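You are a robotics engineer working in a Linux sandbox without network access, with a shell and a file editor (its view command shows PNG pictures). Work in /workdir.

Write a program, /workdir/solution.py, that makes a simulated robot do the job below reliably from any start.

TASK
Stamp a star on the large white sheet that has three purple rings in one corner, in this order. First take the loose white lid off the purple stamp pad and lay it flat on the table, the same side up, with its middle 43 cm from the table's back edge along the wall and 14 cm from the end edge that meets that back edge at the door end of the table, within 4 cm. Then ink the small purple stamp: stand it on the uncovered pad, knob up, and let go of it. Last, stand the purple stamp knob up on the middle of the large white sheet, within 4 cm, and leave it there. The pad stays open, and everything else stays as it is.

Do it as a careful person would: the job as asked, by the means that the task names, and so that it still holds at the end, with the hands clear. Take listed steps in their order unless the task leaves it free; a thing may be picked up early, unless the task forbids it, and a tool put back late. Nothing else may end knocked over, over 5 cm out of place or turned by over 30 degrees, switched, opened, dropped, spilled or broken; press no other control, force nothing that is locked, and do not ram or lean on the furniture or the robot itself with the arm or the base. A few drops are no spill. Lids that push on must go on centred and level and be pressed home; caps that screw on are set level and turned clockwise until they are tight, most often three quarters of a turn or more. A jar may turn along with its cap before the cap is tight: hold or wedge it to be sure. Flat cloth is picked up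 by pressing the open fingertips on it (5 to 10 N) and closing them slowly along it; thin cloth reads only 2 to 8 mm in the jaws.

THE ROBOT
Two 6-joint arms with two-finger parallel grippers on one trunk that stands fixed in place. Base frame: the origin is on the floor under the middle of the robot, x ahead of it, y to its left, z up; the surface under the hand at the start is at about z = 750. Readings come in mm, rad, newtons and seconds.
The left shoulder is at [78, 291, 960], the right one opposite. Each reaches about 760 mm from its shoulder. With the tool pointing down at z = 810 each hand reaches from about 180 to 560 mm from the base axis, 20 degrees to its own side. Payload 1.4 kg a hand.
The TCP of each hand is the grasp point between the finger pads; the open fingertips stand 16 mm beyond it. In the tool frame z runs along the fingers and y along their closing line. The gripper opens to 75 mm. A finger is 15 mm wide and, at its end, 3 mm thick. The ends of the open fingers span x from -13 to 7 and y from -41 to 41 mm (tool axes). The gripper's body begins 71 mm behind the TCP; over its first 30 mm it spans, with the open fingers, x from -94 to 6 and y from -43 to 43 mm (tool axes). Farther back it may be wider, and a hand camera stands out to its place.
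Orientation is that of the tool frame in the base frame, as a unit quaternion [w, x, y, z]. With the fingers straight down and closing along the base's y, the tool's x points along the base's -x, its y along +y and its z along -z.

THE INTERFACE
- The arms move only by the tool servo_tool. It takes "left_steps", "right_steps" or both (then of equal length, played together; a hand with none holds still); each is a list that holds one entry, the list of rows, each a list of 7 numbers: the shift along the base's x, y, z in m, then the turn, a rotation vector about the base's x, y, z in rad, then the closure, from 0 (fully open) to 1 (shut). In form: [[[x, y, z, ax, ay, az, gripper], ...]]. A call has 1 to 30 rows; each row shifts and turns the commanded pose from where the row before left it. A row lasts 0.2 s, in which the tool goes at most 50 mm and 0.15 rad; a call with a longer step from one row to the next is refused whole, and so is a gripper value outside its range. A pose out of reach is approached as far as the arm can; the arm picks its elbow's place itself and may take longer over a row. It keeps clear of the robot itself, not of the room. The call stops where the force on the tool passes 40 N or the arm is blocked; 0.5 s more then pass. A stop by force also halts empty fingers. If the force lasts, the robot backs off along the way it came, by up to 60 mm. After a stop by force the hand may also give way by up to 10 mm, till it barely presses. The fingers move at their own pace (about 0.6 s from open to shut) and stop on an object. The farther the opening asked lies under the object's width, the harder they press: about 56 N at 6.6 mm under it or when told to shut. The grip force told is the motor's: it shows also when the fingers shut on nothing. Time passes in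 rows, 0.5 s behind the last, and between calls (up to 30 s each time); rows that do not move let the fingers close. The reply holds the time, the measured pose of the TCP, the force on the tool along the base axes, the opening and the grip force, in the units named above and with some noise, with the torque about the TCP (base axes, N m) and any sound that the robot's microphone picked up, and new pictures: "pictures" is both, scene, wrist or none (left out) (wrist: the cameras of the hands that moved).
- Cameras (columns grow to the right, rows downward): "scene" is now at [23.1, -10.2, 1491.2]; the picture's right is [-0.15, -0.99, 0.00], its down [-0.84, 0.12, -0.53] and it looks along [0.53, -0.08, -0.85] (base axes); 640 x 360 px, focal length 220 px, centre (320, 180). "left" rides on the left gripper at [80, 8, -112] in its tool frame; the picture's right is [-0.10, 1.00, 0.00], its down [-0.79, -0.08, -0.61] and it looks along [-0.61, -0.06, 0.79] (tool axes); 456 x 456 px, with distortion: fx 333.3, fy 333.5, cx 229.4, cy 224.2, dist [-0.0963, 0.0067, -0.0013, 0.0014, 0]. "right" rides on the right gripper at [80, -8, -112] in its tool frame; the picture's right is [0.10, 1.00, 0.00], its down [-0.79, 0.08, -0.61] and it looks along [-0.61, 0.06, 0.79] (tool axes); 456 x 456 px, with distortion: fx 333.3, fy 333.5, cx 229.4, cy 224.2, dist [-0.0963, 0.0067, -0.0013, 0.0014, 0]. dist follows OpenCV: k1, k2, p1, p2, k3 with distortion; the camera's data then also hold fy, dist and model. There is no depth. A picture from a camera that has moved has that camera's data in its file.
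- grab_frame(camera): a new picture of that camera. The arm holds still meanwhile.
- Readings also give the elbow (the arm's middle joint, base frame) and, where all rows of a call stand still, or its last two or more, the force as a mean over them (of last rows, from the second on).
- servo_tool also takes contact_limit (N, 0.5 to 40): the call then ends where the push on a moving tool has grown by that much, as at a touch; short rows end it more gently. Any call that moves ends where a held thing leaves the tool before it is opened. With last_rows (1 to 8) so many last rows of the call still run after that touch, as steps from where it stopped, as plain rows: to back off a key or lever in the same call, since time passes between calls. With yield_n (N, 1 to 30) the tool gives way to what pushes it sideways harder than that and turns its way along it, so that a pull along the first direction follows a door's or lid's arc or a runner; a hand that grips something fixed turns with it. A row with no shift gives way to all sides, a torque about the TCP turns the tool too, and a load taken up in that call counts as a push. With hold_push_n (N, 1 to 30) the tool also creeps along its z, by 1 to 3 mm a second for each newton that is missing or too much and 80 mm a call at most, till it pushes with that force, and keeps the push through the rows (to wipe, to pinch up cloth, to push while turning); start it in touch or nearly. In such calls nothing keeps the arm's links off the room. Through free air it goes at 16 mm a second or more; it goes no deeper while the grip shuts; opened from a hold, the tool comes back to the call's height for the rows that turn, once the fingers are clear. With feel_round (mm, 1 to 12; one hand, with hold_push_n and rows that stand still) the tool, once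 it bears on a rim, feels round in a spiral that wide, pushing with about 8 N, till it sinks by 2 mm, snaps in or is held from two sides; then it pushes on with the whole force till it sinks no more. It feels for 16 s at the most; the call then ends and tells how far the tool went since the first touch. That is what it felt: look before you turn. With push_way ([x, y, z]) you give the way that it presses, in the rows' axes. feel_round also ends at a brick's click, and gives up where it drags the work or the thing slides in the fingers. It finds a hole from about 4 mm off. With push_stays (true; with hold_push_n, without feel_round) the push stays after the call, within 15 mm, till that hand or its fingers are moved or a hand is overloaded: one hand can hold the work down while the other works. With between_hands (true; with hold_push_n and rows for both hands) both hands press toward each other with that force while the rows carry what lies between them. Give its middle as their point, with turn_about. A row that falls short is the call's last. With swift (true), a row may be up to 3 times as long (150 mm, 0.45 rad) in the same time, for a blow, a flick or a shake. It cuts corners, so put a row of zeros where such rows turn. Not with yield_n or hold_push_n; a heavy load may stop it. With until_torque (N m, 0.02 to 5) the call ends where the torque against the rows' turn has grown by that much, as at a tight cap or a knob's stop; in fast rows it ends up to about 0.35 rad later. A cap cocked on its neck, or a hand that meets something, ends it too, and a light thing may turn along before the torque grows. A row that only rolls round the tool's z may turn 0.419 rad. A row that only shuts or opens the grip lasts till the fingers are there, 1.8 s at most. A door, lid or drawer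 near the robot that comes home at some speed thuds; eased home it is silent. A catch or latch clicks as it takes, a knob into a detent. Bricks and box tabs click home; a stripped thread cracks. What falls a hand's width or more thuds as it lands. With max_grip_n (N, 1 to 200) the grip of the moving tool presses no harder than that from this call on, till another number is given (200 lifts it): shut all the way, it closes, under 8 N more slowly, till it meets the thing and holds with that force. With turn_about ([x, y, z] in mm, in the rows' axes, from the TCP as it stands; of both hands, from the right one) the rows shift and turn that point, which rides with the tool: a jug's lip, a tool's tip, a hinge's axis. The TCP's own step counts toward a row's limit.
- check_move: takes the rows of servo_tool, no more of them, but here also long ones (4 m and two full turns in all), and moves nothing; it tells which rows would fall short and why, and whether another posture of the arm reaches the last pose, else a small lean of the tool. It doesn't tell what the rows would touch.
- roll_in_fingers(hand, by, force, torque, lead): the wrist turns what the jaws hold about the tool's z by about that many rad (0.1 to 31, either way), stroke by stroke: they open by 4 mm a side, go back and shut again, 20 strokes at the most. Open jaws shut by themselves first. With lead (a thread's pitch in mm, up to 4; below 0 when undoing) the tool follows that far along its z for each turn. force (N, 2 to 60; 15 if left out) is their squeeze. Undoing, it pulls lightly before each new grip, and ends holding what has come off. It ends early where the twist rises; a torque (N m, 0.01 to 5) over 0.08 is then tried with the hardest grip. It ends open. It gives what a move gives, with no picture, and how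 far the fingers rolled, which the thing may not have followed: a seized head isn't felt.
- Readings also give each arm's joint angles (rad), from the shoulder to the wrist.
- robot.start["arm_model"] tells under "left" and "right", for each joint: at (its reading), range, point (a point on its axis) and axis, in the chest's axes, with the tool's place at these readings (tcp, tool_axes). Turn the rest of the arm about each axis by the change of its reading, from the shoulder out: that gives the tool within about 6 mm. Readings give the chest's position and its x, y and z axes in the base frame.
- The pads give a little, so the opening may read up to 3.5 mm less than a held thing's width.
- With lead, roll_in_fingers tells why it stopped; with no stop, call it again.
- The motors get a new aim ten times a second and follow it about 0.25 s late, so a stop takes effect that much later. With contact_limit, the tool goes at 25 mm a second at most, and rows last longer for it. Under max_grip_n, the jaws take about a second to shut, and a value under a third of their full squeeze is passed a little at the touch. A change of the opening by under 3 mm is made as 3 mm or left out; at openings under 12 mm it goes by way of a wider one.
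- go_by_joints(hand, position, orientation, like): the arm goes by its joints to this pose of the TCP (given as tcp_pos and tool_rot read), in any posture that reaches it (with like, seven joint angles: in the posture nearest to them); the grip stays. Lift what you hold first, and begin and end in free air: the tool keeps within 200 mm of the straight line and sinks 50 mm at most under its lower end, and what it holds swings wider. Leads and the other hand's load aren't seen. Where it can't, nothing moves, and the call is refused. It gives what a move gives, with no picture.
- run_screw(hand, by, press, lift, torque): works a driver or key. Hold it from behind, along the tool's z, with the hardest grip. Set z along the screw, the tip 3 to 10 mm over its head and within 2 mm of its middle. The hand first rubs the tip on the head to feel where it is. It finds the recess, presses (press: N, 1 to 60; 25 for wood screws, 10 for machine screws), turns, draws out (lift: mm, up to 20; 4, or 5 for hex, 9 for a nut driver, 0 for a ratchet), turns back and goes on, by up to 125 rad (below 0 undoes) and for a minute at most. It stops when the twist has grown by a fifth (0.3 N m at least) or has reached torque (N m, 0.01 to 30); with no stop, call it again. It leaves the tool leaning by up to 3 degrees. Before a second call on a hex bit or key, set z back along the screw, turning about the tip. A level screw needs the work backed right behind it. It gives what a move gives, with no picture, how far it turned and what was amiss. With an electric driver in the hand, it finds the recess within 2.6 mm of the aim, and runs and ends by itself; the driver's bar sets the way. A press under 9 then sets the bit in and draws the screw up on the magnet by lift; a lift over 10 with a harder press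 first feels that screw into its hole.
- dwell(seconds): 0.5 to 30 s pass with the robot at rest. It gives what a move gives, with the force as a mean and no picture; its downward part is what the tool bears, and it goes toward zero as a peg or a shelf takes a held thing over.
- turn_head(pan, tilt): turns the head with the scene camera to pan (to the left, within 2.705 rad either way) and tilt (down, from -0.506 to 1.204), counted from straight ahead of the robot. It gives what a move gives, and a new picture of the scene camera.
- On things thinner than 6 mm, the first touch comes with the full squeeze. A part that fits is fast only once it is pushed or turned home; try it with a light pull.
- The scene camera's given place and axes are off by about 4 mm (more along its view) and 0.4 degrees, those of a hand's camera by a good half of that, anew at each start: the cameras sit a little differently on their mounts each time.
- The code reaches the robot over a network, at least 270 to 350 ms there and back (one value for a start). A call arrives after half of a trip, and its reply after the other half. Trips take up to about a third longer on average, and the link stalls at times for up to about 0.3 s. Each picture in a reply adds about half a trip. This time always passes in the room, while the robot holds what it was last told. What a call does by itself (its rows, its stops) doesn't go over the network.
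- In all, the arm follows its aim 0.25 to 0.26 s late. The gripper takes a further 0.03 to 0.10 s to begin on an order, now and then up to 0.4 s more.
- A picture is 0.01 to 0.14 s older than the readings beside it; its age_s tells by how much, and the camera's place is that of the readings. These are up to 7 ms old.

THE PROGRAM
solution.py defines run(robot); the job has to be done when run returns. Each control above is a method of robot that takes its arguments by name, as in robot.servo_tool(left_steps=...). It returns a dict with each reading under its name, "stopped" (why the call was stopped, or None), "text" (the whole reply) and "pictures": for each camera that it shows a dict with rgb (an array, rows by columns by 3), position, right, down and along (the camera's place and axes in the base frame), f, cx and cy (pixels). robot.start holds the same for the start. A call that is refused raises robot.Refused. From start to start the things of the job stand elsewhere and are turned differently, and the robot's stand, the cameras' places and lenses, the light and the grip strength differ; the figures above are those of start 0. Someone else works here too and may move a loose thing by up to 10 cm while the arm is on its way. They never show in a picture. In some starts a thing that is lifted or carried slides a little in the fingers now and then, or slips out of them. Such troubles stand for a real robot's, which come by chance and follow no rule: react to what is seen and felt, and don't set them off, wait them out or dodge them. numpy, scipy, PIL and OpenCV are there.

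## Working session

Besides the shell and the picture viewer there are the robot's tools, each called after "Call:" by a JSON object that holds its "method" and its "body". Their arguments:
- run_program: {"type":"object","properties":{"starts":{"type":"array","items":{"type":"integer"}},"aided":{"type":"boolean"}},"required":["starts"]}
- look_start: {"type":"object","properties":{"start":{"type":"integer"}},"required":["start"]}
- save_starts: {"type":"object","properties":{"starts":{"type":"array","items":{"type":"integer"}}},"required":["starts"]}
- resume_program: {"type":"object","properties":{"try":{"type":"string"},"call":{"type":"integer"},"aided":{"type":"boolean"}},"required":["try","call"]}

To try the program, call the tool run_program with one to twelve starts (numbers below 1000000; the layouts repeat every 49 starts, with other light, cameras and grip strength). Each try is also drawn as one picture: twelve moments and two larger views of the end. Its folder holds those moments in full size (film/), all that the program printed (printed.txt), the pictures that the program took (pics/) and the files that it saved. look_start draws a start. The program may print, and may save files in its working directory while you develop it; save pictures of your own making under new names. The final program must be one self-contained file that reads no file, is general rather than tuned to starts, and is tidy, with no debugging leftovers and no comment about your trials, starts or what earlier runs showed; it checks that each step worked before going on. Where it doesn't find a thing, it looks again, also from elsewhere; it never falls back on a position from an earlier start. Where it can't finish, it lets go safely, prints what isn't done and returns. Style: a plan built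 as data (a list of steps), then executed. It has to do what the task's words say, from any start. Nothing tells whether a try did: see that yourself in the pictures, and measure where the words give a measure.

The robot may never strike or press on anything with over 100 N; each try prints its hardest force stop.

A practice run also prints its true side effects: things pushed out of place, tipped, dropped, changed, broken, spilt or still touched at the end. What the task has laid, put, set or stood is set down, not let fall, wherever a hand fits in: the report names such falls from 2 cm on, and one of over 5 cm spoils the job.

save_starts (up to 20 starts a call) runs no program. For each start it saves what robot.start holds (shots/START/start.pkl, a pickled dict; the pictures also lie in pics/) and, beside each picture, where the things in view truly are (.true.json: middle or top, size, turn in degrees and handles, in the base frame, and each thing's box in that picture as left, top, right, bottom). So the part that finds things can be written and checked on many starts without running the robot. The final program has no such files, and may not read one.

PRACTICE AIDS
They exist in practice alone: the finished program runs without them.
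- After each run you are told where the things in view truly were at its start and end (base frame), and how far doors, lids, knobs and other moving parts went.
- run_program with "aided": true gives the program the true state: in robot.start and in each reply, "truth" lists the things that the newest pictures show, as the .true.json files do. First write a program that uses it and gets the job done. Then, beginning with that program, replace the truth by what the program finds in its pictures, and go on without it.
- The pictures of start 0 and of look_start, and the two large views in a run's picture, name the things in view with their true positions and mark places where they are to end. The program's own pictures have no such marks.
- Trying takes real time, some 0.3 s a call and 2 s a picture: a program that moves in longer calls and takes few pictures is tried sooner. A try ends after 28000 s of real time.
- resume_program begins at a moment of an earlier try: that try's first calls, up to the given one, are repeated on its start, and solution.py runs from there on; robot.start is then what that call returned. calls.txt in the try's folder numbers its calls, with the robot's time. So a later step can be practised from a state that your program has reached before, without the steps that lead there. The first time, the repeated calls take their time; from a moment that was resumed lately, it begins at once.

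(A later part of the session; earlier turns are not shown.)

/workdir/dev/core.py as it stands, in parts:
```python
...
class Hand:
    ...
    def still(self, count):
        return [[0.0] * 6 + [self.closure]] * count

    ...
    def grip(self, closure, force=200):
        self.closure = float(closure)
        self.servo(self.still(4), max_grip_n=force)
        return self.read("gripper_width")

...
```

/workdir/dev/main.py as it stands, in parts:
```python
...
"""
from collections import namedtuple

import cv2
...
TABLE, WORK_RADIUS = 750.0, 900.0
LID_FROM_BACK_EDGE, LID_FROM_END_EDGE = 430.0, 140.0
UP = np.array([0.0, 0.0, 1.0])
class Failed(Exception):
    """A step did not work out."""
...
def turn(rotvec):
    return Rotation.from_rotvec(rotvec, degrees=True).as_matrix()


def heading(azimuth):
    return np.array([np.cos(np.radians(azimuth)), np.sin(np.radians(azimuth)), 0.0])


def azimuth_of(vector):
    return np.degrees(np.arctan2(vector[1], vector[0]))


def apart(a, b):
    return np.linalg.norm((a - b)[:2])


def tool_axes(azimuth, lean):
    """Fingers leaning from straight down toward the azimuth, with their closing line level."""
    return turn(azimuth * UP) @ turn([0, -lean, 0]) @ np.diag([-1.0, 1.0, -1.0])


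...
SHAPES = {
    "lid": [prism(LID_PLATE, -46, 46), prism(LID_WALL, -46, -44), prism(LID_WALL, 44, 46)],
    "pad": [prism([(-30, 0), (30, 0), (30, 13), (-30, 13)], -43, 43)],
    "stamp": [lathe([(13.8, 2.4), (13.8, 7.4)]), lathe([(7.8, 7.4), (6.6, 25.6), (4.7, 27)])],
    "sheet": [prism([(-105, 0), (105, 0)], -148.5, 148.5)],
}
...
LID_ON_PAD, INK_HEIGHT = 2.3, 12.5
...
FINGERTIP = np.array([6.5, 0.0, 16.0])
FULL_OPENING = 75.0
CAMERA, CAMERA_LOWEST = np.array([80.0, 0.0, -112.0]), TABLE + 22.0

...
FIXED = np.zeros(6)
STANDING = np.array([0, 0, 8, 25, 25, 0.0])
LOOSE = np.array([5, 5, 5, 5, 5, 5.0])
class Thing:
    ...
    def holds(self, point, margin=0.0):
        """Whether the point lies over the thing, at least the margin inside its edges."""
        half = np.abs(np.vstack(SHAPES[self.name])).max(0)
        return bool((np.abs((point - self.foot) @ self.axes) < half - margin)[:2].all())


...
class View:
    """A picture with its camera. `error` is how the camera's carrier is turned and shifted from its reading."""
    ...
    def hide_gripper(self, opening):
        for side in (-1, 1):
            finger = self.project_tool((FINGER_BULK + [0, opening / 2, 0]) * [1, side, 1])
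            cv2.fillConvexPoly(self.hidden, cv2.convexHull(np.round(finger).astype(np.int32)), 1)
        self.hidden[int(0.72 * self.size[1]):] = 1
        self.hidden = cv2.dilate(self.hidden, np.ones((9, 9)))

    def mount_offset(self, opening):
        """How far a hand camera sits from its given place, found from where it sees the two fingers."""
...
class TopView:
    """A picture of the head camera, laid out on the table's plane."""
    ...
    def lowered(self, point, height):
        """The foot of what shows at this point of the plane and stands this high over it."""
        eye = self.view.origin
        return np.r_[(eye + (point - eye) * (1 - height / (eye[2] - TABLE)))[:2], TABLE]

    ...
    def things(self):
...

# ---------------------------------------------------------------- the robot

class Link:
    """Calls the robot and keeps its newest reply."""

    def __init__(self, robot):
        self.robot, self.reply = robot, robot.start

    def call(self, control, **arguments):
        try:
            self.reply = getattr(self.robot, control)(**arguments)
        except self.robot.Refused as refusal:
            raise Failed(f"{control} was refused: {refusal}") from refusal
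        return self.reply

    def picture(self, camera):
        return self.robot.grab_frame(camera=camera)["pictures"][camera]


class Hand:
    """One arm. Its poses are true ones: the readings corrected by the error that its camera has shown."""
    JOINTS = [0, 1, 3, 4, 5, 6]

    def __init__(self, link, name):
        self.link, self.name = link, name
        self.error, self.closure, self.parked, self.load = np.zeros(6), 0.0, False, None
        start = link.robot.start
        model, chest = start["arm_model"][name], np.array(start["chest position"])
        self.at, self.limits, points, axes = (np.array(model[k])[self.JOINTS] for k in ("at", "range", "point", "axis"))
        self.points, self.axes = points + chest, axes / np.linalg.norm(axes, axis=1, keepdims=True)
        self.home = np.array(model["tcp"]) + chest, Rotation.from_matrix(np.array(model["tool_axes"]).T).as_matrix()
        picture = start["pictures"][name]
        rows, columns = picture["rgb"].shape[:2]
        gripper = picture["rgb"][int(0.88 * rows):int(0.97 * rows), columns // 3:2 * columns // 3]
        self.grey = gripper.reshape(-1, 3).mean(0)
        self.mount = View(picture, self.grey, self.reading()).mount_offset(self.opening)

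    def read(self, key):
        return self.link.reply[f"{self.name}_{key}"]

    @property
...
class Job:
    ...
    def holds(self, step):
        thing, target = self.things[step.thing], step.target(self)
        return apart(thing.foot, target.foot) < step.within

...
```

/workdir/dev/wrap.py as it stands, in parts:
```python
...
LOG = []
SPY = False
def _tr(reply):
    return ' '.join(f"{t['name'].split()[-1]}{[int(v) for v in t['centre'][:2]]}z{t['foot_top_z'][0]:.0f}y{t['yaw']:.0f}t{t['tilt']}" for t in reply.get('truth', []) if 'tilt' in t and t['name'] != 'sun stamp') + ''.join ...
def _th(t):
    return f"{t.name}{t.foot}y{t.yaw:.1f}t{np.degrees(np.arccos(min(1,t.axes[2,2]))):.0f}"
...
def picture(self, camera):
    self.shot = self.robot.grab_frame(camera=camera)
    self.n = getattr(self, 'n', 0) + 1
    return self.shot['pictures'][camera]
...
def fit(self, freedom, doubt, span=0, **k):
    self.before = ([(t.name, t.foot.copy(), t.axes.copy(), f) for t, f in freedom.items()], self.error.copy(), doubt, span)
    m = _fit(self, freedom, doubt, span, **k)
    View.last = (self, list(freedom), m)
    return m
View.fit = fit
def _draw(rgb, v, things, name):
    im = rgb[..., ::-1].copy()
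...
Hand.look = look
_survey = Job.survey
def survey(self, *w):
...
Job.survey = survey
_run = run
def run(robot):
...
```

```bash
cd /workdir; cp dev/main.py dev/main_v1.py; python3 - <<'E'
s=open('dev/main.py').read()
a=s.index('# ---------------------------------------------------------------- the robot')
head=s[:a]
head=head.replace('''def tool_axes(azimuth, lean):''','''def gap(start, end):
    """The shift (mm) and turn (rad) from one pose to another."""
    return np.r_[end[0] - start[0], Rotation.from_matrix(end[1] @ start[1].T).as_rotvec()]


def tool_axes(azimuth, lean):''')
head=head.replace("np.array([80.0, 0.0, -112.0]), TABLE + 22.0","np.array([80.0, 0.0, -112.0]), TABLE + 27.0")
tail='''# ---------------------------------------------------------------- the robot

class Link:
    """Calls the robot and keeps its newest readings."""

    def __init__(self, robot):
        self.robot, self.reply = robot, robot.start

    def call(self, control, **arguments):
        try:
            self.reply = getattr(self.robot, control)(**arguments)
        except self.robot.Refused as refusal:
            raise Failed(f"{control} was refused: {refusal}") from refusal
        return self.reply

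    def picture(self, camera):
        return self.robot.grab_frame(camera=camera)["pictures"][camera]


class Hand:
    """One arm. Its poses are true ones: the readings corrected by the error that its camera has shown."""
    JOINTS = [0, 1, 3, 4, 5, 6]
    SLACK = np.array([3, 11, 5, 5, 3, 4]) / 1000   # by so many rad a joint's aim must lead before it moves

    def __init__(self, link, name):
        self.link, self.name = link, name
        self.error, self.lead, self.closure, self.parked, self.load = np.zeros(6), np.zeros(6), 0.0, False, None
        start = link.robot.start
        model, chest = start["arm_model"][name], np.array(start["chest position"])
        self.at, self.limits, points, axes = (np.array(model[k])[self.JOINTS] for k in ("at", "range", "point", "axis"))
        self.points, self.axes = points + chest, axes / np.linalg.norm(axes, axis=1, keepdims=True)
        self.home = np.array(model["tcp"]) + chest, Rotation.from_matrix(np.array(model["tool_axes"]).T).as_matrix()
        picture = start["pictures"][name]
        rows, columns = picture["rgb"].shape[:2]
        gripper = picture["rgb"][int(0.88 * rows):int(0.97 * rows), columns // 3:2 * columns // 3]
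        self.grey = gripper.reshape(-1, 3).mean(0)
        self.mount = View(picture, self.grey, self.reading()).mount_offset(self.opening)

    def read(self, key):
        return self.link.reply[f"{self.name}_{key}"]

    @property
    def opening(self):
        return self.read("gripper_width")

    @property
    def push(self):
        """The upward force on the tool, the joints' friction included."""
        return self.link.reply.get(f"{self.name}_mean force", self.read("contact_force"))[2]

    def reading(self):
        w, x, y, z = self.read("tool_rot")
        return np.array(self.read("tcp_pos")), Rotation.from_quat([x, y, z, w]).as_matrix()

    def pose(self):
        p, R = self.reading()
        return p + R @ self.error[3:], R @ turn(self.error[:3])

    def as_read(self, p, R):
        R = R @ turn(self.error[:3]).T
        return p - R @ self.error[3:], R

    def bearing(self, point):
        return azimuth_of(point - self.points[0])

    def chain(self, q):
        """The tool's pose at these joint angles, and how it moves with each joint."""
        rot, shift, points, axes = np.eye(3), np.zeros(3), [], []
        for point, axis, angle in zip(self.points, self.axes, q - self.at):
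            points.append(rot @ point + shift)
            axes.append(rot @ axis)
            joint = turn(np.degrees(angle) * axis)
            shift, rot = shift + rot @ (point - joint @ point), rot @ joint
        tcp, axes = rot @ self.home[0] + shift, np.array(axes)
        return (tcp, rot @ self.home[1]), np.vstack([np.cross(axes, tcp - np.array(points)).T, axes.T])

    def jacobian(self):
        return self.chain(np.array(self.read("joint angles"))[self.JOINTS])[1]

    def elbow_bend(self, p, R):
        """The elbow's bend in rad with the tool at this pose; 0 if that is out of reach."""
        q, weights = self.at.copy(), np.repeat([1, 200], 3)
        for _ in range(40):
            pose, jacobian = self.chain(q)
            miss, jacobian = weights * gap(pose, self.as_read(p, R)), weights[:, None] * jacobian
            if np.linalg.norm(miss) < 0.3:
                return q[2]
            step = np.linalg.solve(jacobian.T @ jacobian + 25 * np.eye(6), jacobian.T @ miss)
            q = np.clip(q + step * min(1, 0.3 / np.abs(step).max()), *self.limits.T)
        return 0.0

    def servo(self, way, shares, rest=2, **options):
        """Go this way (mm and rad), a share of it in each row, and stand still. A first row takes up the joints'
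        slack in the direction of the move. Gives what is missing; fails if stopped or if the load is gone."""
        before, jacobian = self.reading(), self.jacobian()
        turns, slack = np.linalg.solve(jacobian, np.c_[way, self.lead]).T
        lead = jacobian @ np.where(np.abs(turns) > 0.002, self.SLACK * np.sign(turns), slack * way.any())
        steps = [lead - self.lead, *np.outer(shares, way), *np.zeros((rest, 6))]
        rows = [[*map(float, np.r_[step[:3] / 1000, step[3:]]), self.closure] for step in steps]
        self.parked = False
        stopped = self.link.call("servo_tool", **{f"{self.name}_steps": [rows]}, **options)["stopped"]
        missing, jacobian = way - gap(before, self.reading()), self.jacobian()
        self.lead = jacobian @ np.clip(np.linalg.solve(jacobian, lead + missing), -self.SLACK, self.SLACK)
        if self.load and not self.has(self.load):
            name, self.load = self.load.name, None
            raise Failed(f"the {name} slipped out of the fingers")
        if stopped:
            raise Failed(f"the {self.name} hand was stopped: {stopped}")
        return missing

    def has(self, thing):
        least, most = GRIPS[thing.name].widths
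        return least < self.opening < most

    def move(self, p, R, pace=30.0):
        """Go straight to a pose, by up to `pace` mm a row, easing in and out."""
        way = gap(self.reading(), self.as_read(p, R))
        count = int(min(np.ceil(max(np.linalg.norm(way[:3]) / pace, np.linalg.norm(way[3:]) / 0.09)) + 1, 27))
        weights = np.minimum(np.minimum(np.arange(count) + 1, count - np.arange(count)), 2.0)
        self.servo(way, weights / weights.sum())

    def settle(self, p, R, within, pace=8.0):
        """Move again and again by what is missing, since the soft joints stop short."""
        for _ in range(6):
            missing = gap(self.pose(), (p, R))
            if np.linalg.norm(missing[:3]) < within and np.linalg.norm(missing[3:]) < 0.025:
                return
            self.move(p, R, pace)
            if self.push > 12:
                raise Failed(f"the {self.name} hand bears on something")

    def jaws(self, opening, force=200):
        self.closure = float(1 - opening / FULL_OPENING)
        self.servo(np.zeros(6), [], rest=4, max_grip_n=force)

    def lower_until_borne(self, height):
        """Creep down until the support, expected with the TCP at this height, stops the load."""
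        stalled = []
        for _ in range(40):
            missing = self.servo(np.array([0, 0, -2.0, 0, 0, 0]), [1])
            stalled = stalled + [missing] if missing[2] < -1.2 else []
            over = self.pose()[0][2] - height
            if len(stalled) >= (3 if over < 6 else 6) or over < -9:
                break
        self.lead = self.lead + sum(stalled)

    def withdraw(self):
        """Lift the open hand off what stands between its fingers, and up over everything on the table."""
        for height, pace in ((50, 8), (110, 15)):
            p, R = self.pose()
            if p[2] < TABLE + height - 10:
                back = 0.4 * (height - 50) * heading(self.bearing(p))
                self.move(np.r_[p[:2], TABLE + height] - back, R, pace)

    def park(self):
        """Swing the hand aside, out of the head's view."""
        if not self.parked:
            self.withdraw()
            side, self.closure = 1 if self.name == "left" else -1, 0.0
            self.move(np.array([230, side * 520, TABLE + 250]), tool_axes(side * 50, 0), pace=35)
            self.parked = True

    def look(self, freedom, doubt, span=0):
        """Take a picture and fit the things and the hand's error to it. Gives how well each thing matched."""
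        view = View(self.link.picture(self.name), self.grey, self.reading(), self.mount)
        view.hide_gripper(self.opening)
        view.error = self.error.copy()
        matched = view.fit(freedom, doubt, span)
        if max(matched.values()) > 0.5:
            self.error = view.error
        return matched


# ---------------------------------------------------------------- grips

def lid_grip(hand, lid, lean):
    """The tool's pose on the lid. Along one long side the pad lies bare, so the jaws take the lid's near end wall,
    turned a little so that the finger on that side bears on the wall's corner and stands off the pad."""
    side = 1 if lid.axes[:, 0] @ (lid.foot - hand.points[0]) > 0 else -1
    azimuth = lid.yaw + (10 if side > 0 else 170)
    R = tool_axes(azimuth, lean)
    corner = lid.place([-46 * side, 31.5, 0])
    p = corner - 6.5 * heading(azimuth) - 32.7 * side * heading(azimuth + 90)
    p[2] = max(corner[2] + 2.2, TABLE + 3.5) - (R @ FINGERTIP)[2]
    return p, R


def stamp_grip(hand, stamp, lean):
    """The tool's pose on the stamp's knob, leaning no more than keeps the hand's camera off the table."""
    azimuth = hand.bearing(stamp.foot)
    while True:
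        R = tool_axes(azimuth, lean)
        p = stamp.foot + 15.5 * UP - R @ FINGERTIP + 1.0 * heading(azimuth)
        if (p + R @ CAMERA)[2] > CAMERA_LOWEST:
            return p, R
        lean -= 1


# The stages of the approach are (height over the grip, tolerance, whether to look from there).
Grip = namedtuple("Grip", "pose opening force widths stages")
GRIPS = {"lid": Grip(lid_grip, 75.0, 14, (56.0, 70.0), [(45, 8.0, True), (20, 3.0, True), (0, 1.6, True)]),
         "stamp": Grip(stamp_grip, 52.0, 25, (8.0, 19.0), [(45, 8.0, True), (20, 4.0, True), (0, 2.5, False)])}


def least_lean(hand, *things):
    """The least lean with which the hand can hold each of these, and lift it, with its elbow still bent."""
    for lean in range(28, 63, 2):
        poses = (GRIPS[thing.name].pose(hand, thing, lean) for thing in things)
        if all(hand.elbow_bend(p + 20 * UP, R) > np.interp(lean, [42, 56, 62], [0.95, 0.6, 0.35]) for p, R in poses):
            return lean
    return np.inf


# ---------------------------------------------------------------- the job

class Scene:
    """What the head knows: where the things stand, and where they are to go."""

    def __init__(self, link, hands):
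        self.link, self.hands = link, hands
        self.things, self.corner, self.to_wall = {}, None, None
        self.gazes, self.gaze = deque([(0.15, 0.9), (0.4, 0.95), (-0.1, 0.85), (0.15, 1.05)]), None

    def top_view(self):
        if self.gaze != self.gazes[0]:
            self.link.call("turn_head", pan=self.gazes[0][0], tilt=self.gazes[0][1])
            self.gaze = self.gazes[0]
        return TopView(self.link.picture("scene"))

    def survey(self):
        """With the hands aside, find everything anew, turning the head elsewhere while something is missing."""
        for hand in self.hands:
            hand.park()
        for _ in self.gazes.copy():
            try:
                return self.find(self.top_view())
            except Failed as failure:
                trouble = failure
                self.gazes.rotate(-1)
        raise trouble

    def find(self, top):
        if self.corner is None:
            self.corner, self.to_wall = top.corner()
        self.things = top.things()
        lid, pad, stamp = (self.things.get(name) for name in ("lid", "pad", "stamp"))
        if lid and not pad and apart(lid.foot, self.lid_place().foot) > 60:
            self.things["pad"] = Thing("pad", lid.foot, lid.yaw)
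            lid.foot[2] += LID_ON_PAD
        if stamp and pad and pad.holds(top.lowered(stamp.foot, INK_HEIGHT), 3):
            stamp.foot = top.lowered(stamp.foot, INK_HEIGHT) + INK_HEIGHT * UP
        for name in SHAPES:
            if name not in self.things:
                raise Failed(f"the {name} was not found")

    def lid_place(self):
        foot = self.corner - LID_FROM_BACK_EDGE * heading(self.to_wall) - LID_FROM_END_EDGE * heading(self.to_wall + 90)
        yaw = self.to_wall - 90
        return Thing("lid", foot, yaw if self.things["lid"].axes[:, 0] @ heading(yaw) > 0 else yaw + 180)

    def ink_place(self):
        """On the ink; toward the right shoulder where the pad is a long reach for the hand that takes the stamp on."""
        pad, shoulder = self.things["pad"], self.hands[1].points[0]
        way = np.sign((shoulder - pad.foot) @ pad.axes) * np.interp(apart(shoulder, pad.foot), [620, 690], [0, 1])
        return Thing("stamp", pad.place([19 * way[0], 6 * way[1], INK_HEIGHT]))

    def sheet_place(self):
        return Thing("stamp", self.things["sheet"].foot)

    def lid_is_laid(self):
        return apart(self.things["lid"].foot, self.lid_place().foot) < 25

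    def stamp_is_on_pad(self):
        return self.things["pad"].holds(self.things["stamp"].foot, 10)

    def stamp_is_on_sheet(self):
        return apart(self.things["stamp"].foot, self.things["sheet"].foot) < 32


class Transfer:
    """One try at a step: its methods are the actions that the plan lists."""

    def __init__(self, scene, step):
        self.scene, self.step, self.grip = scene, step, GRIPS[step.thing]
        self.thing, self.pad, self.sheet = (scene.things[name] for name in (step.thing, "pad", "sheet"))
        self.hand = min(scene.hands, key=lambda hand: least_lean(hand, self.thing, self.target))
        self.lean, self.hold, self.origin, self.level = None, None, None, None

    @property
    def target(self):
        return self.step.target(self.scene)

    def landmarks(self):
        """The sheet steadies the hand's fit, unless the camera is so low that it shows as a mere sliver."""
        p, R = self.hand.pose()
        return {self.sheet: FIXED} if (p + R @ CAMERA)[2] > TABLE + 45 else {}

    def sight(self, doubt, span):
        """Find the standing thing anew in the hand's camera."""
        freedom = {**self.landmarks(), self.thing: STANDING}
        if self.thing.name == "stamp" and self.pad.holds(self.thing.foot):
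            freedom[self.pad] = STANDING
        if self.hand.look(freedom, doubt, span)[self.thing.name] < 0.55:
            raise Failed(f"the {self.thing.name} is not where it was seen")

    def inspect(self):
        """Look at the thing from above and behind, with the sheet in the same picture."""
        aim = self.thing.foot + 0.25 * (self.sheet.foot - self.thing.foot) * (self.thing.name == "stamp")
        azimuth = self.hand.bearing(aim)
        self.hand.closure = 1 - self.grip.opening / FULL_OPENING
        self.hand.move(aim + 115 * UP - min(130, apart(aim, self.hand.points[0]) - 280) * heading(azimuth), tool_axes(azimuth, 26))
        self.sight((4, 10), span=57)

    def orient_lid(self):
        """The head cannot tell the lid's two long sides apart; the hand's camera can."""
        lid, turned = self.thing, Thing("lid", self.thing.foot, self.thing.yaw + 180)
        scores = [self.hand.look({**self.landmarks(), one: STANDING}, (1, 4))["lid"] for one in (turned, lid)]
        if scores[0] > scores[1]:
            lid.foot, lid.axes = turned.foot, turned.axes

    def approach(self):
        """Close in on the thing in stages."""
        self.lean = least_lean(self.hand, self.thing, self.target)
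        if self.lean == np.inf:
            raise Failed(f"the {self.thing.name} or its place is out of reach")
        for height, within, looking in self.grip.stages:
            for _ in range(3):
                p, R = self.grip.pose(self.hand, self.thing, self.lean)
                self.hand.settle(p + height * UP, R, within, pace=20 if height > 40 else 8)
                if looking:
                    self.sight((0.8, 4), span=21)
                miss = np.linalg.norm(self.grip.pose(self.hand, self.thing, self.lean)[0] + height * UP - self.hand.pose()[0])
                if miss < 1.6 * within:
                    break
            if miss > within + 4:
                raise Failed(f"the {self.hand.name} hand does not get to the {self.thing.name}")

    def take(self):
        """Grip the thing and lift it just clear of what lies on its way."""
        self.hand.jaws(0, self.grip.force)
        if not self.hand.has(self.thing):
            raise Failed(f"the fingers did not get hold of the {self.thing.name}")
        self.hand.load, self.origin = self.thing, Thing(self.thing.name, self.thing.foot, self.thing.yaw)
        p, R = self.hand.pose()
        self.hold = (self.thing.foot - p) @ R * [1, self.thing.name == "lid", 1]
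        stamp, way = self.scene.things["stamp"], np.linspace(self.thing.foot, self.target.foot, 12)
        in_the_way = stamp is not self.thing and min(apart(stamp.foot, point) for point in way) < 70
        self.level = TABLE + (36 if in_the_way else 22)
        self.hand.settle(p + (self.level - self.thing.foot[2]) * UP, R, 4.0, pace=6)

    def sight_load(self, others, span):
        """Look at the held thing, which may have slid in the fingers, and at others. Gives how well each matched."""
        p, R = self.hand.pose()
        self.thing.foot = p + R @ self.hold
        matched = self.hand.look({**others, self.thing: LOOSE}, (0.7, 3) if others else (0, 0), span)
        if matched[self.thing.name] > 0.55:
            p, R = self.hand.pose()
            self.hold = (self.thing.foot - p) @ R
        return matched

    def check_pad_stayed(self):
        if self.origin.foot[2] > TABLE:
            self.pad.foot, self.pad.axes = self.origin.foot - LID_ON_PAD * UP, self.origin.axes
            if self.sight_load({**self.landmarks(), self.pad: STANDING}, span=0)["pad"] < 0.3:
                raise Failed("the pad did not stay on the table")

    def pose_on(self, place):
        """The tool's pose with the held thing standing at this place."""
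        R = self.grip.pose(self.hand, place, self.lean)[1]
        return place.foot - R @ self.hold, R

    def carry(self, place=None):
        """Carry to over the place, in short legs so that the load keeps its height."""
        place = place or self.target
        (p0, R0), (p, R) = self.hand.pose(), self.pose_on(place)
        p[2] += self.level - place.foot[2]
        way, legs = gap((p0, R0), (p, R)), int(apart(p, p0) / 80) + 1
        for share in np.arange(1, legs + 1) / legs:
            self.hand.move(p0 + share * way[:3], turn(np.degrees(share * way[3:])) @ R0, pace=14)

    def aim_at_pad(self):
        for _ in range(3):
            if self.sight_load({self.pad: STANDING}, span=24)["pad"] < 0.5:
                raise Failed("the pad is not where it was seen")
            if apart(self.pose_on(self.target)[0], self.hand.pose()[0]) < 8:
                return
            self.carry()

    def aim_at_sheet(self):
        for _ in range(3):
            if self.scene.top_view().view.fit({self.sheet: STANDING}, (0, 0), span=33)["sheet"] < 0.35:
                raise Failed("the sheet is not where it was seen")
            if apart(self.pose_on(self.target)[0], self.hand.pose()[0]) < 12:
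                break
            self.carry()
        self.sight_load(self.landmarks(), span=0)

    def set_down(self, place=None):
        """Stand the held thing at the place, let go and lift the hand off."""
        place = place or self.target
        p, R = self.pose_on(place)
        self.hand.settle(p + 7 * UP, R, 3.0, pace=6)
        self.let_go(p[2])
        self.thing.foot[2], self.thing.axes = place.foot[2], place.axes

    def let_go(self, height):
        if self.hand.load:
            self.hand.lower_until_borne(height)
            p, R = self.hand.pose()
            self.hand.load, self.thing.foot = None, p + R @ self.hold
        self.hand.jaws(self.grip.opening)
        self.hand.withdraw()

    def abandon(self):
        """Put back what is held, or else set it down where it is, and draw the hand away."""
        if self.hand.load:
            with suppress(Failed):
                self.carry(self.origin)
                self.set_down(self.origin)
        if not self.hand.parked:
            with suppress(Failed):
                self.let_go(TABLE - (self.hand.pose()[1] @ self.hold)[2] if self.hand.load else None)


Step = namedtuple("Step", "words thing target holds actions")
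PLAN = [
    Step("lay the lid on the table", "lid", Scene.lid_place, Scene.lid_is_laid,
         [Transfer.inspect, Transfer.orient_lid, Transfer.approach, Transfer.take, Transfer.check_pad_stayed,
          Transfer.carry, Transfer.set_down, Transfer.inspect]),
    Step("stand the stamp on the pad", "stamp", Scene.ink_place, Scene.stamp_is_on_pad,
         [Transfer.inspect, Transfer.approach, Transfer.take, Transfer.carry, Transfer.aim_at_pad,
          Transfer.set_down, Transfer.inspect]),
    Step("stand the stamp on the sheet", "stamp", Scene.sheet_place, Scene.stamp_is_on_sheet,
         [Transfer.inspect, Transfer.approach, Transfer.take, Transfer.carry, Transfer.aim_at_sheet,
          Transfer.set_down, Transfer.inspect]),
]
TRIES = 12


def steps_left(scene, done):
    """The plan from the first step that does not hold. A step once done may give way to a later one on its thing."""
    for number, step in enumerate(PLAN):
        if step.holds(scene):
            done.add(number)
        elif number not in done or not any(s.thing == step.thing and s.holds(scene) for s in PLAN[number:]):
            return PLAN[number:]
    return []


def run(robot):
    link = Link(robot)
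    scene = Scene(link, [Hand(link, "left"), Hand(link, "right")])
    left, done = PLAN, set()
    for tries_left in range(TRIES, -1, -1):
        transfer = None
        try:
            scene.survey()
            left = steps_left(scene, done)
            if not left or not tries_left:
                break
            transfer = Transfer(scene, left[0])
            for action in left[0].actions:
                action(transfer)
        except Failed as failure:
            print(f"Trouble at '{left[0].words}': {failure}")
            scene.gazes.rotate(-1)
            if transfer:
                transfer.abandon()
    print("Not done: " + "; ".join(step.words for step in left) if left else "Done.")
'''
head=head.replace("from collections import namedtuple\n","from collections import deque, namedtuple\nfrom contextlib import suppress\n")
open('dev/main.py','w').write(head+tail)
s=open('dev/wrap.py').read()
a=s.index('_survey = Job.survey'); b=s.index('_run = run')
s=s[:a]+'''_find = Scene.find
def find(self, top):
    try:
        _find(self, top)
    finally:
        LOG.append(dict(kind='head', n=self.link.n, reply=self.link.shot))
        print(f"SURVEY #{self.link.n}", ' '.join(_th(t) for t in self.things.values()), 'goal', self.lid_place().foot if 'lid' in self.things else None, '|', _tr(self.link.shot))
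Scene.find = find
def _traced(f):
    def g(t):
        print('==', f.__name__, t.hand.name, t.lean)
        f(t)
        if f.__name__ == 'aim_at_sheet': print('   sheet', _th(t.sheet))
    return g
PLAN = [s._replace(actions=[_traced(a) for a in s.actions]) for s in PLAN]
'''+s[b:]
s=s.replace("""    View.last = (self, list(freedom), m)
""","""    View.last = (self, list(freedom), m)
    if self.size[0] > 500 and span:
        print('HEADFIT', m, _th(list(freedom)[0]), '|', _tr(Link.one.shot)); LOG.append(dict(kind='headfit', n=Link.one.n, reply=Link.one.shot, before=self.before))
""").replace("    self.shot = self.robot.grab_frame(camera=camera)\n","    self.shot = self.robot.grab_frame(camera=camera); Link.one = self\n")
open('dev/wrap.py','w').write(s)
E
cat > dev/mk.sh <<'E'
#!/bin/sh
cd /workdir; cat dev/main.py dev/wrap.py | sed "s/^SPY = False/SPY = ${1:-False}/" > solution.py; python3 -c "import ast;ast.parse(open('/workdir/solution.py').read())"
E
chmod +x dev/mk.sh; dev/mk.sh True
```

```text
(no output)
```

Call:
{"method": "run_program", "body": {"starts": [0,1], "aided": true}}

```text
start 0: the program ran to its end; ended at 309 s after 141 calls; force stops 0; side effects: none; picture: runs/012_start0/film.png
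truly, at the start (base frame, mm): stamp pad lid middle [602.0, 84.0, 758.0], turned -19.0 degrees; door end table area top [357.0, 166.0, 750.0], turned -45.0 degrees; star stamp middle [540.0, -13.0, 763.0], turned 171.0 degrees; stamp pad middle [603.0, 85.0, 757.0], turned -19.0 degrees; stamped sheet middle [681.0, -154.0, 750.0], its own corners [[501.0, -184.0, 750.0], [649.0, -333.0, 750.0], [860.0, -124.0, 750.0], [712.0, 25.0, 750.0]], 100% lying open
truly, at the end (base frame, mm): stamp pad lid middle [367.0, 173.0, 756.0], turned -41.0 degrees; door end table area top [357.0, 166.0, 750.0], turned -45.0 degrees; star stamp middle [674.0, -157.0, 764.0], turned 155.0 degrees; stamp pad middle [603.0, 85.0, 757.0], turned -18.0 degrees; stamped sheet middle [688.0, -135.0, 750.0], its own corners [[509.0, -166.0, 750.0], [658.0, -315.0, 750.0], [868.0, -104.0, 750.0], [719.0, 44.0, 750.0]], 100% lying open
9] at[ 659.9 -161.4  868.5] F[ 6.2  1.8 -1.4] w51.6 g0.0 el1.20 cam884 lid[367, 173]z750y-41t0 stamp[674, -157]z750y155t0 pad[603, 85]z750y-18t0 sheet[688, -135]  
== inspect right 46
  #130 t283.9 r d[-101.2  -22.9    1.2] at[ 558.1 -185.1  869.4] F[ 3.7  1.3 -1.4] w51.6 g0.1 el1.29 cam933 lid[367, 173]z750y-41t0 stamp[674, -157]z750y155t0 pad[603, 85]z750y-18t0 sheet[688, -135]  
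LOOK #131 r err[ -0.2   0.8   1.7   3.8 -11.7   0.1] tcp[ 557.8 -197.4  867.9] sh1.00 stamp[ 692.9 -161.8  750. ]y-0.0t0q0.17 | lid[367, 173]z750y-41t0 stamp[674, -157]z750y155t0 pad[603, 85]z750y-18t0 sheet[688, -135]
Trouble at 'stand the stamp on the sheet': the stamp is not where it was seen
  #132 t286.8 r d[-0.5 -1.5 -4.5] at[ 556.8 -185.9  868.9] F[ 0.6  0.4 -0.8] w51.6 g0.0 el1.30 cam934 lid[367, 173]z750y-41t0 stamp[674, -157]z750y155t0 pad[603, 85]z750y-18t0 sheet[688, -135]  
  #133 t291.4 r d[-317.6 -332.   134.3] at[ 239.9 -517.2 1007.1] F[-1.8  3.1 -2.5] w74.6 g0.0 el1.51 cam1117 lid[367, 173]z750y-41t0 stamp[674, -157]z750y155t0 pad[603, 85]z750y-18t0 sheet[688, -135]  
SURVEY #135 sheet[ 697.4 -128.3  750. ]y45.2t0 lid[373.7 181.5 750. ]y-39.8t0 pad[612.9  93.1 750. ]y-17.6t0 stamp[567.   92.3 750. ]y0.0t0 goal [367.5 171.1 750. ] | lid[367, 173]z750y-41t0 stamp[674, -157]z750y155t0 pad[603, 85]z750y-18t0 sheet[688, -135]
== inspect left None
  #136 t299.1 l d[ 229.7 -433.2 -137.8] at[469.8  81.1 879.2] F[-3.5  2.8  0.2] w51.8 g0.1 el1.65 cam937 lid[367, 173]z750y-41t0 stamp[674, -157]z750y155t0 pad[603, 85]z750y-18t0 sheet[688, -135]  
LOOK #137 l err[ 0.1  3.5 -0.2  1.3 17.5  8.2] tcp[480.   95.6 871.5] sh1.00 stamp[575.3  82.8 750. ]y-0.9t0q0.21 | lid[367, 173]z750y-41t0 stamp[674, -157]z750y155t0 pad[603, 85]z750y-18t0 sheet[688, -135]
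Trouble at 'stand the stamp on the pad': the stamp is not where it was seen
  #138 t302.0 l d[-1.4  1.2  2.9] at[469.9  81.1 879.5] F[-0.8  0.6 -0.2] w51.8 g0.1 el1.65 cam937 lid[367, 173]z750y-41t0 stamp[674, -157]z750y155t0 pad[603, 85]z750y-18t0 sheet[688, -135]  
  #139 t307.0 l d[-226.7  430.6  131.9] at[ 244.2  509.3 1011.8] F[-3.  -4.3 -3.6] w74.9 g0.1 el1.54 cam1118 lid[367, 173]z750y-41t0 stamp[674, -157]z750y155t0 pad[603, 85]z750y-18t0 sheet[688, -135]  
SURVEY #141 sheet[ 696.7 -128.7  750. ]y45.3t0 lid[373.  180.8 750. ]y-39.9t0 pad[612.1  92.8 750. ]y-20.5t0 stamp[ 682.1 -149.5  750. ]y0.0t0 goal [367.5 171.1 750. ] | lid[367, 173]z750y-41t0 stamp[674, -157]z750y155t0 pad[603, 85]z750y-18t0 sheet[688, -135]
Done.

start 1: the program ran to its end; ended at 239 s after 112 calls; force stops 0; side effects: none; picture: runs/012_start1/film.png
truly, at the start (base frame, mm): stamp pad lid middle [638.0, 119.0, 758.0], turned -19.0 degrees; door end table area top [392.0, 202.0, 750.0], turned -45.0 degrees; star stamp middle [602.0, 35.0, 763.0], turned 164.0 degrees; stamp pad middle [638.0, 120.0, 757.0], turned -19.0 degrees; stamped sheet middle [716.0, -119.0, 750.0], its own corners [[537.0, -149.0, 750.0], [684.0, -298.0, 750.0], [895.0, -89.0, 750.0], [748.0, 60.0, 750.0]], 100% lying open
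truly, at the end (base frame, mm): stamp pad lid middle [403.0, 195.0, 756.0], turned -45.0 degrees; door end table area top [392.0, 202.0, 750.0], turned -45.0 degrees; star stamp middle [715.0, -124.0, 764.0], turned 149.0 degrees; stamp pad middle [639.0, 120.0, 757.0], turned -18.0 degrees; stamped sheet middle [723.0, -127.0, 750.0], its own corners [[544.0, -159.0, 750.0], [693.0, -307.0, 750.0], [902.0, -96.0, 750.0], [753.0, 52.0, 750.0]], 100% lying open
0 pad[639, 120]z750y-18t0 sheet[723, -127]  
  #101 t211.1 r d[-0.7 -0.2 15.1] at[ 716.1 -121.6  788.6] F[ 8.   2.4 -3.1] w51.7 g0.0 el0.98 cam782 lid[403, 195]z750y-45t0 stamp[715, -124]z750y149t0 pad[639, 120]z750y-18t0 sheet[723, -127]  
  #102 t214.0 r d[-23.3  -6.5  71.3] at[ 695.6 -127.6  864.1] F[ 8.6  2.8 -2.1] w51.7 g0.1 el1.15 cam857 lid[403, 195]z750y-45t0 stamp[715, -124]z750y149t0 pad[639, 120]z750y-18t0 sheet[723, -127]  
== inspect right 56
  #103 t217.2 r d[-93.5 -20.4   3.7] at[ 601.7 -149.6  880. ] F[-5.6 -2.2 -0.8] w51.7 g0.1 el0.81 cam943 lid[403, 195]z750y-45t0 stamp[715, -124]z750y149t0 pad[639, 120]z750y-18t0 sheet[723, -127]  
LOOK #104 r err[-2.1 -0.3  5.7  3.  13.3 -2.2] tcp[ 593.8 -138.3  879.8] sh1.00 stamp[ 709.7 -108.7  750. ]y-8.7t0q1.00 | lid[403, 195]z750y-45t0 stamp[715, -124]z750y149t0 pad[639, 120]z750y-18t0 sheet[723, -127]
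  #105 t222.9 r d[-376.8 -384.6  129.7] at[ 225.6 -532.3 1005.1] F[-1.2  2.9 -1.9] w74.8 g0.0 el1.50 cam1116 lid[403, 195]z750y-45t0 stamp[715, -124]z750y149t0 pad[639, 120]z750y-18t0 sheet[723, -127]  
SURVEY #106 sheet[ 725.7 -120.1  750. ]y45.1t0 lid[406.2 201.6 750. ]y-44.6t0 pad[642.6 127.2 750. ]y-19.2t0 stamp[601.9 145.9 750. ]y0.0t0 goal [398.6 204.3 750. ] | lid[403, 195]z750y-45t0 stamp[715, -124]z750y149t0 pad[639, 120]z750y-18t0 sheet[723, -127]
== inspect left None
  #107 t229.0 l d[ 271.  -400.7 -139.1] at[505.8 118.7 871. ] F[-6.9  3.2 -0.3] w51.7 g0.1 el1.47 cam937 lid[403, 195]z750y-45t0 stamp[715, -124]z750y149t0 pad[639, 120]z750y-18t0 sheet[723, -127]  
LOOK #108 l err[ 0.4 -0.6  2.2 -0.1  9.6 -1. ] tcp[508.5 127.9 871.8] sh1.00 stamp[613.1 143.2 750. ]y-1.3t0q0.28 | lid[403, 195]z750y-45t0 stamp[715, -124]z750y149t0 pad[639, 120]z750y-18t0 sheet[723, -127]
Trouble at 'stand the stamp on the pad': the stamp is not where it was seen
  #109 t231.8 l d[1.  0.7 3.9] at[507.  119.  871.7] F[-0.7  0.2 -0.3] w51.7 g0.1 el1.47 cam937 lid[403, 195]z750y-45t0 stamp[715, -124]z750y149t0 pad[639, 120]z750y-18t0 sheet[723, -127]  
  #110 t236.6 l d[-269.3  397.6  131.1] at[ 240.3  511.8 1003. ] F[-2.  -3.8 -2.6] w74.8 g0.0 el1.53 cam1114 lid[403, 195]z750y-45t0 stamp[715, -124]z750y149t0 pad[639, 120]z750y-18t0 sheet[723, -127]  
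SURVEY #112 sheet[ 722.9 -119.5  750. ]y45.3t0 lid[404.5 202.2 750. ]y-44.6t0 pad[640.2 128.  750. ]y-18.7t0 stamp[ 710.4 -115.   750. ]y0.0t0 goal [398.6 204.3 750. ] | lid[403, 195]z750y-45t0 stamp[715, -124]z750y149t0 pad[639, 120]z750y-18t0 sheet[723, -127]
Done.
```

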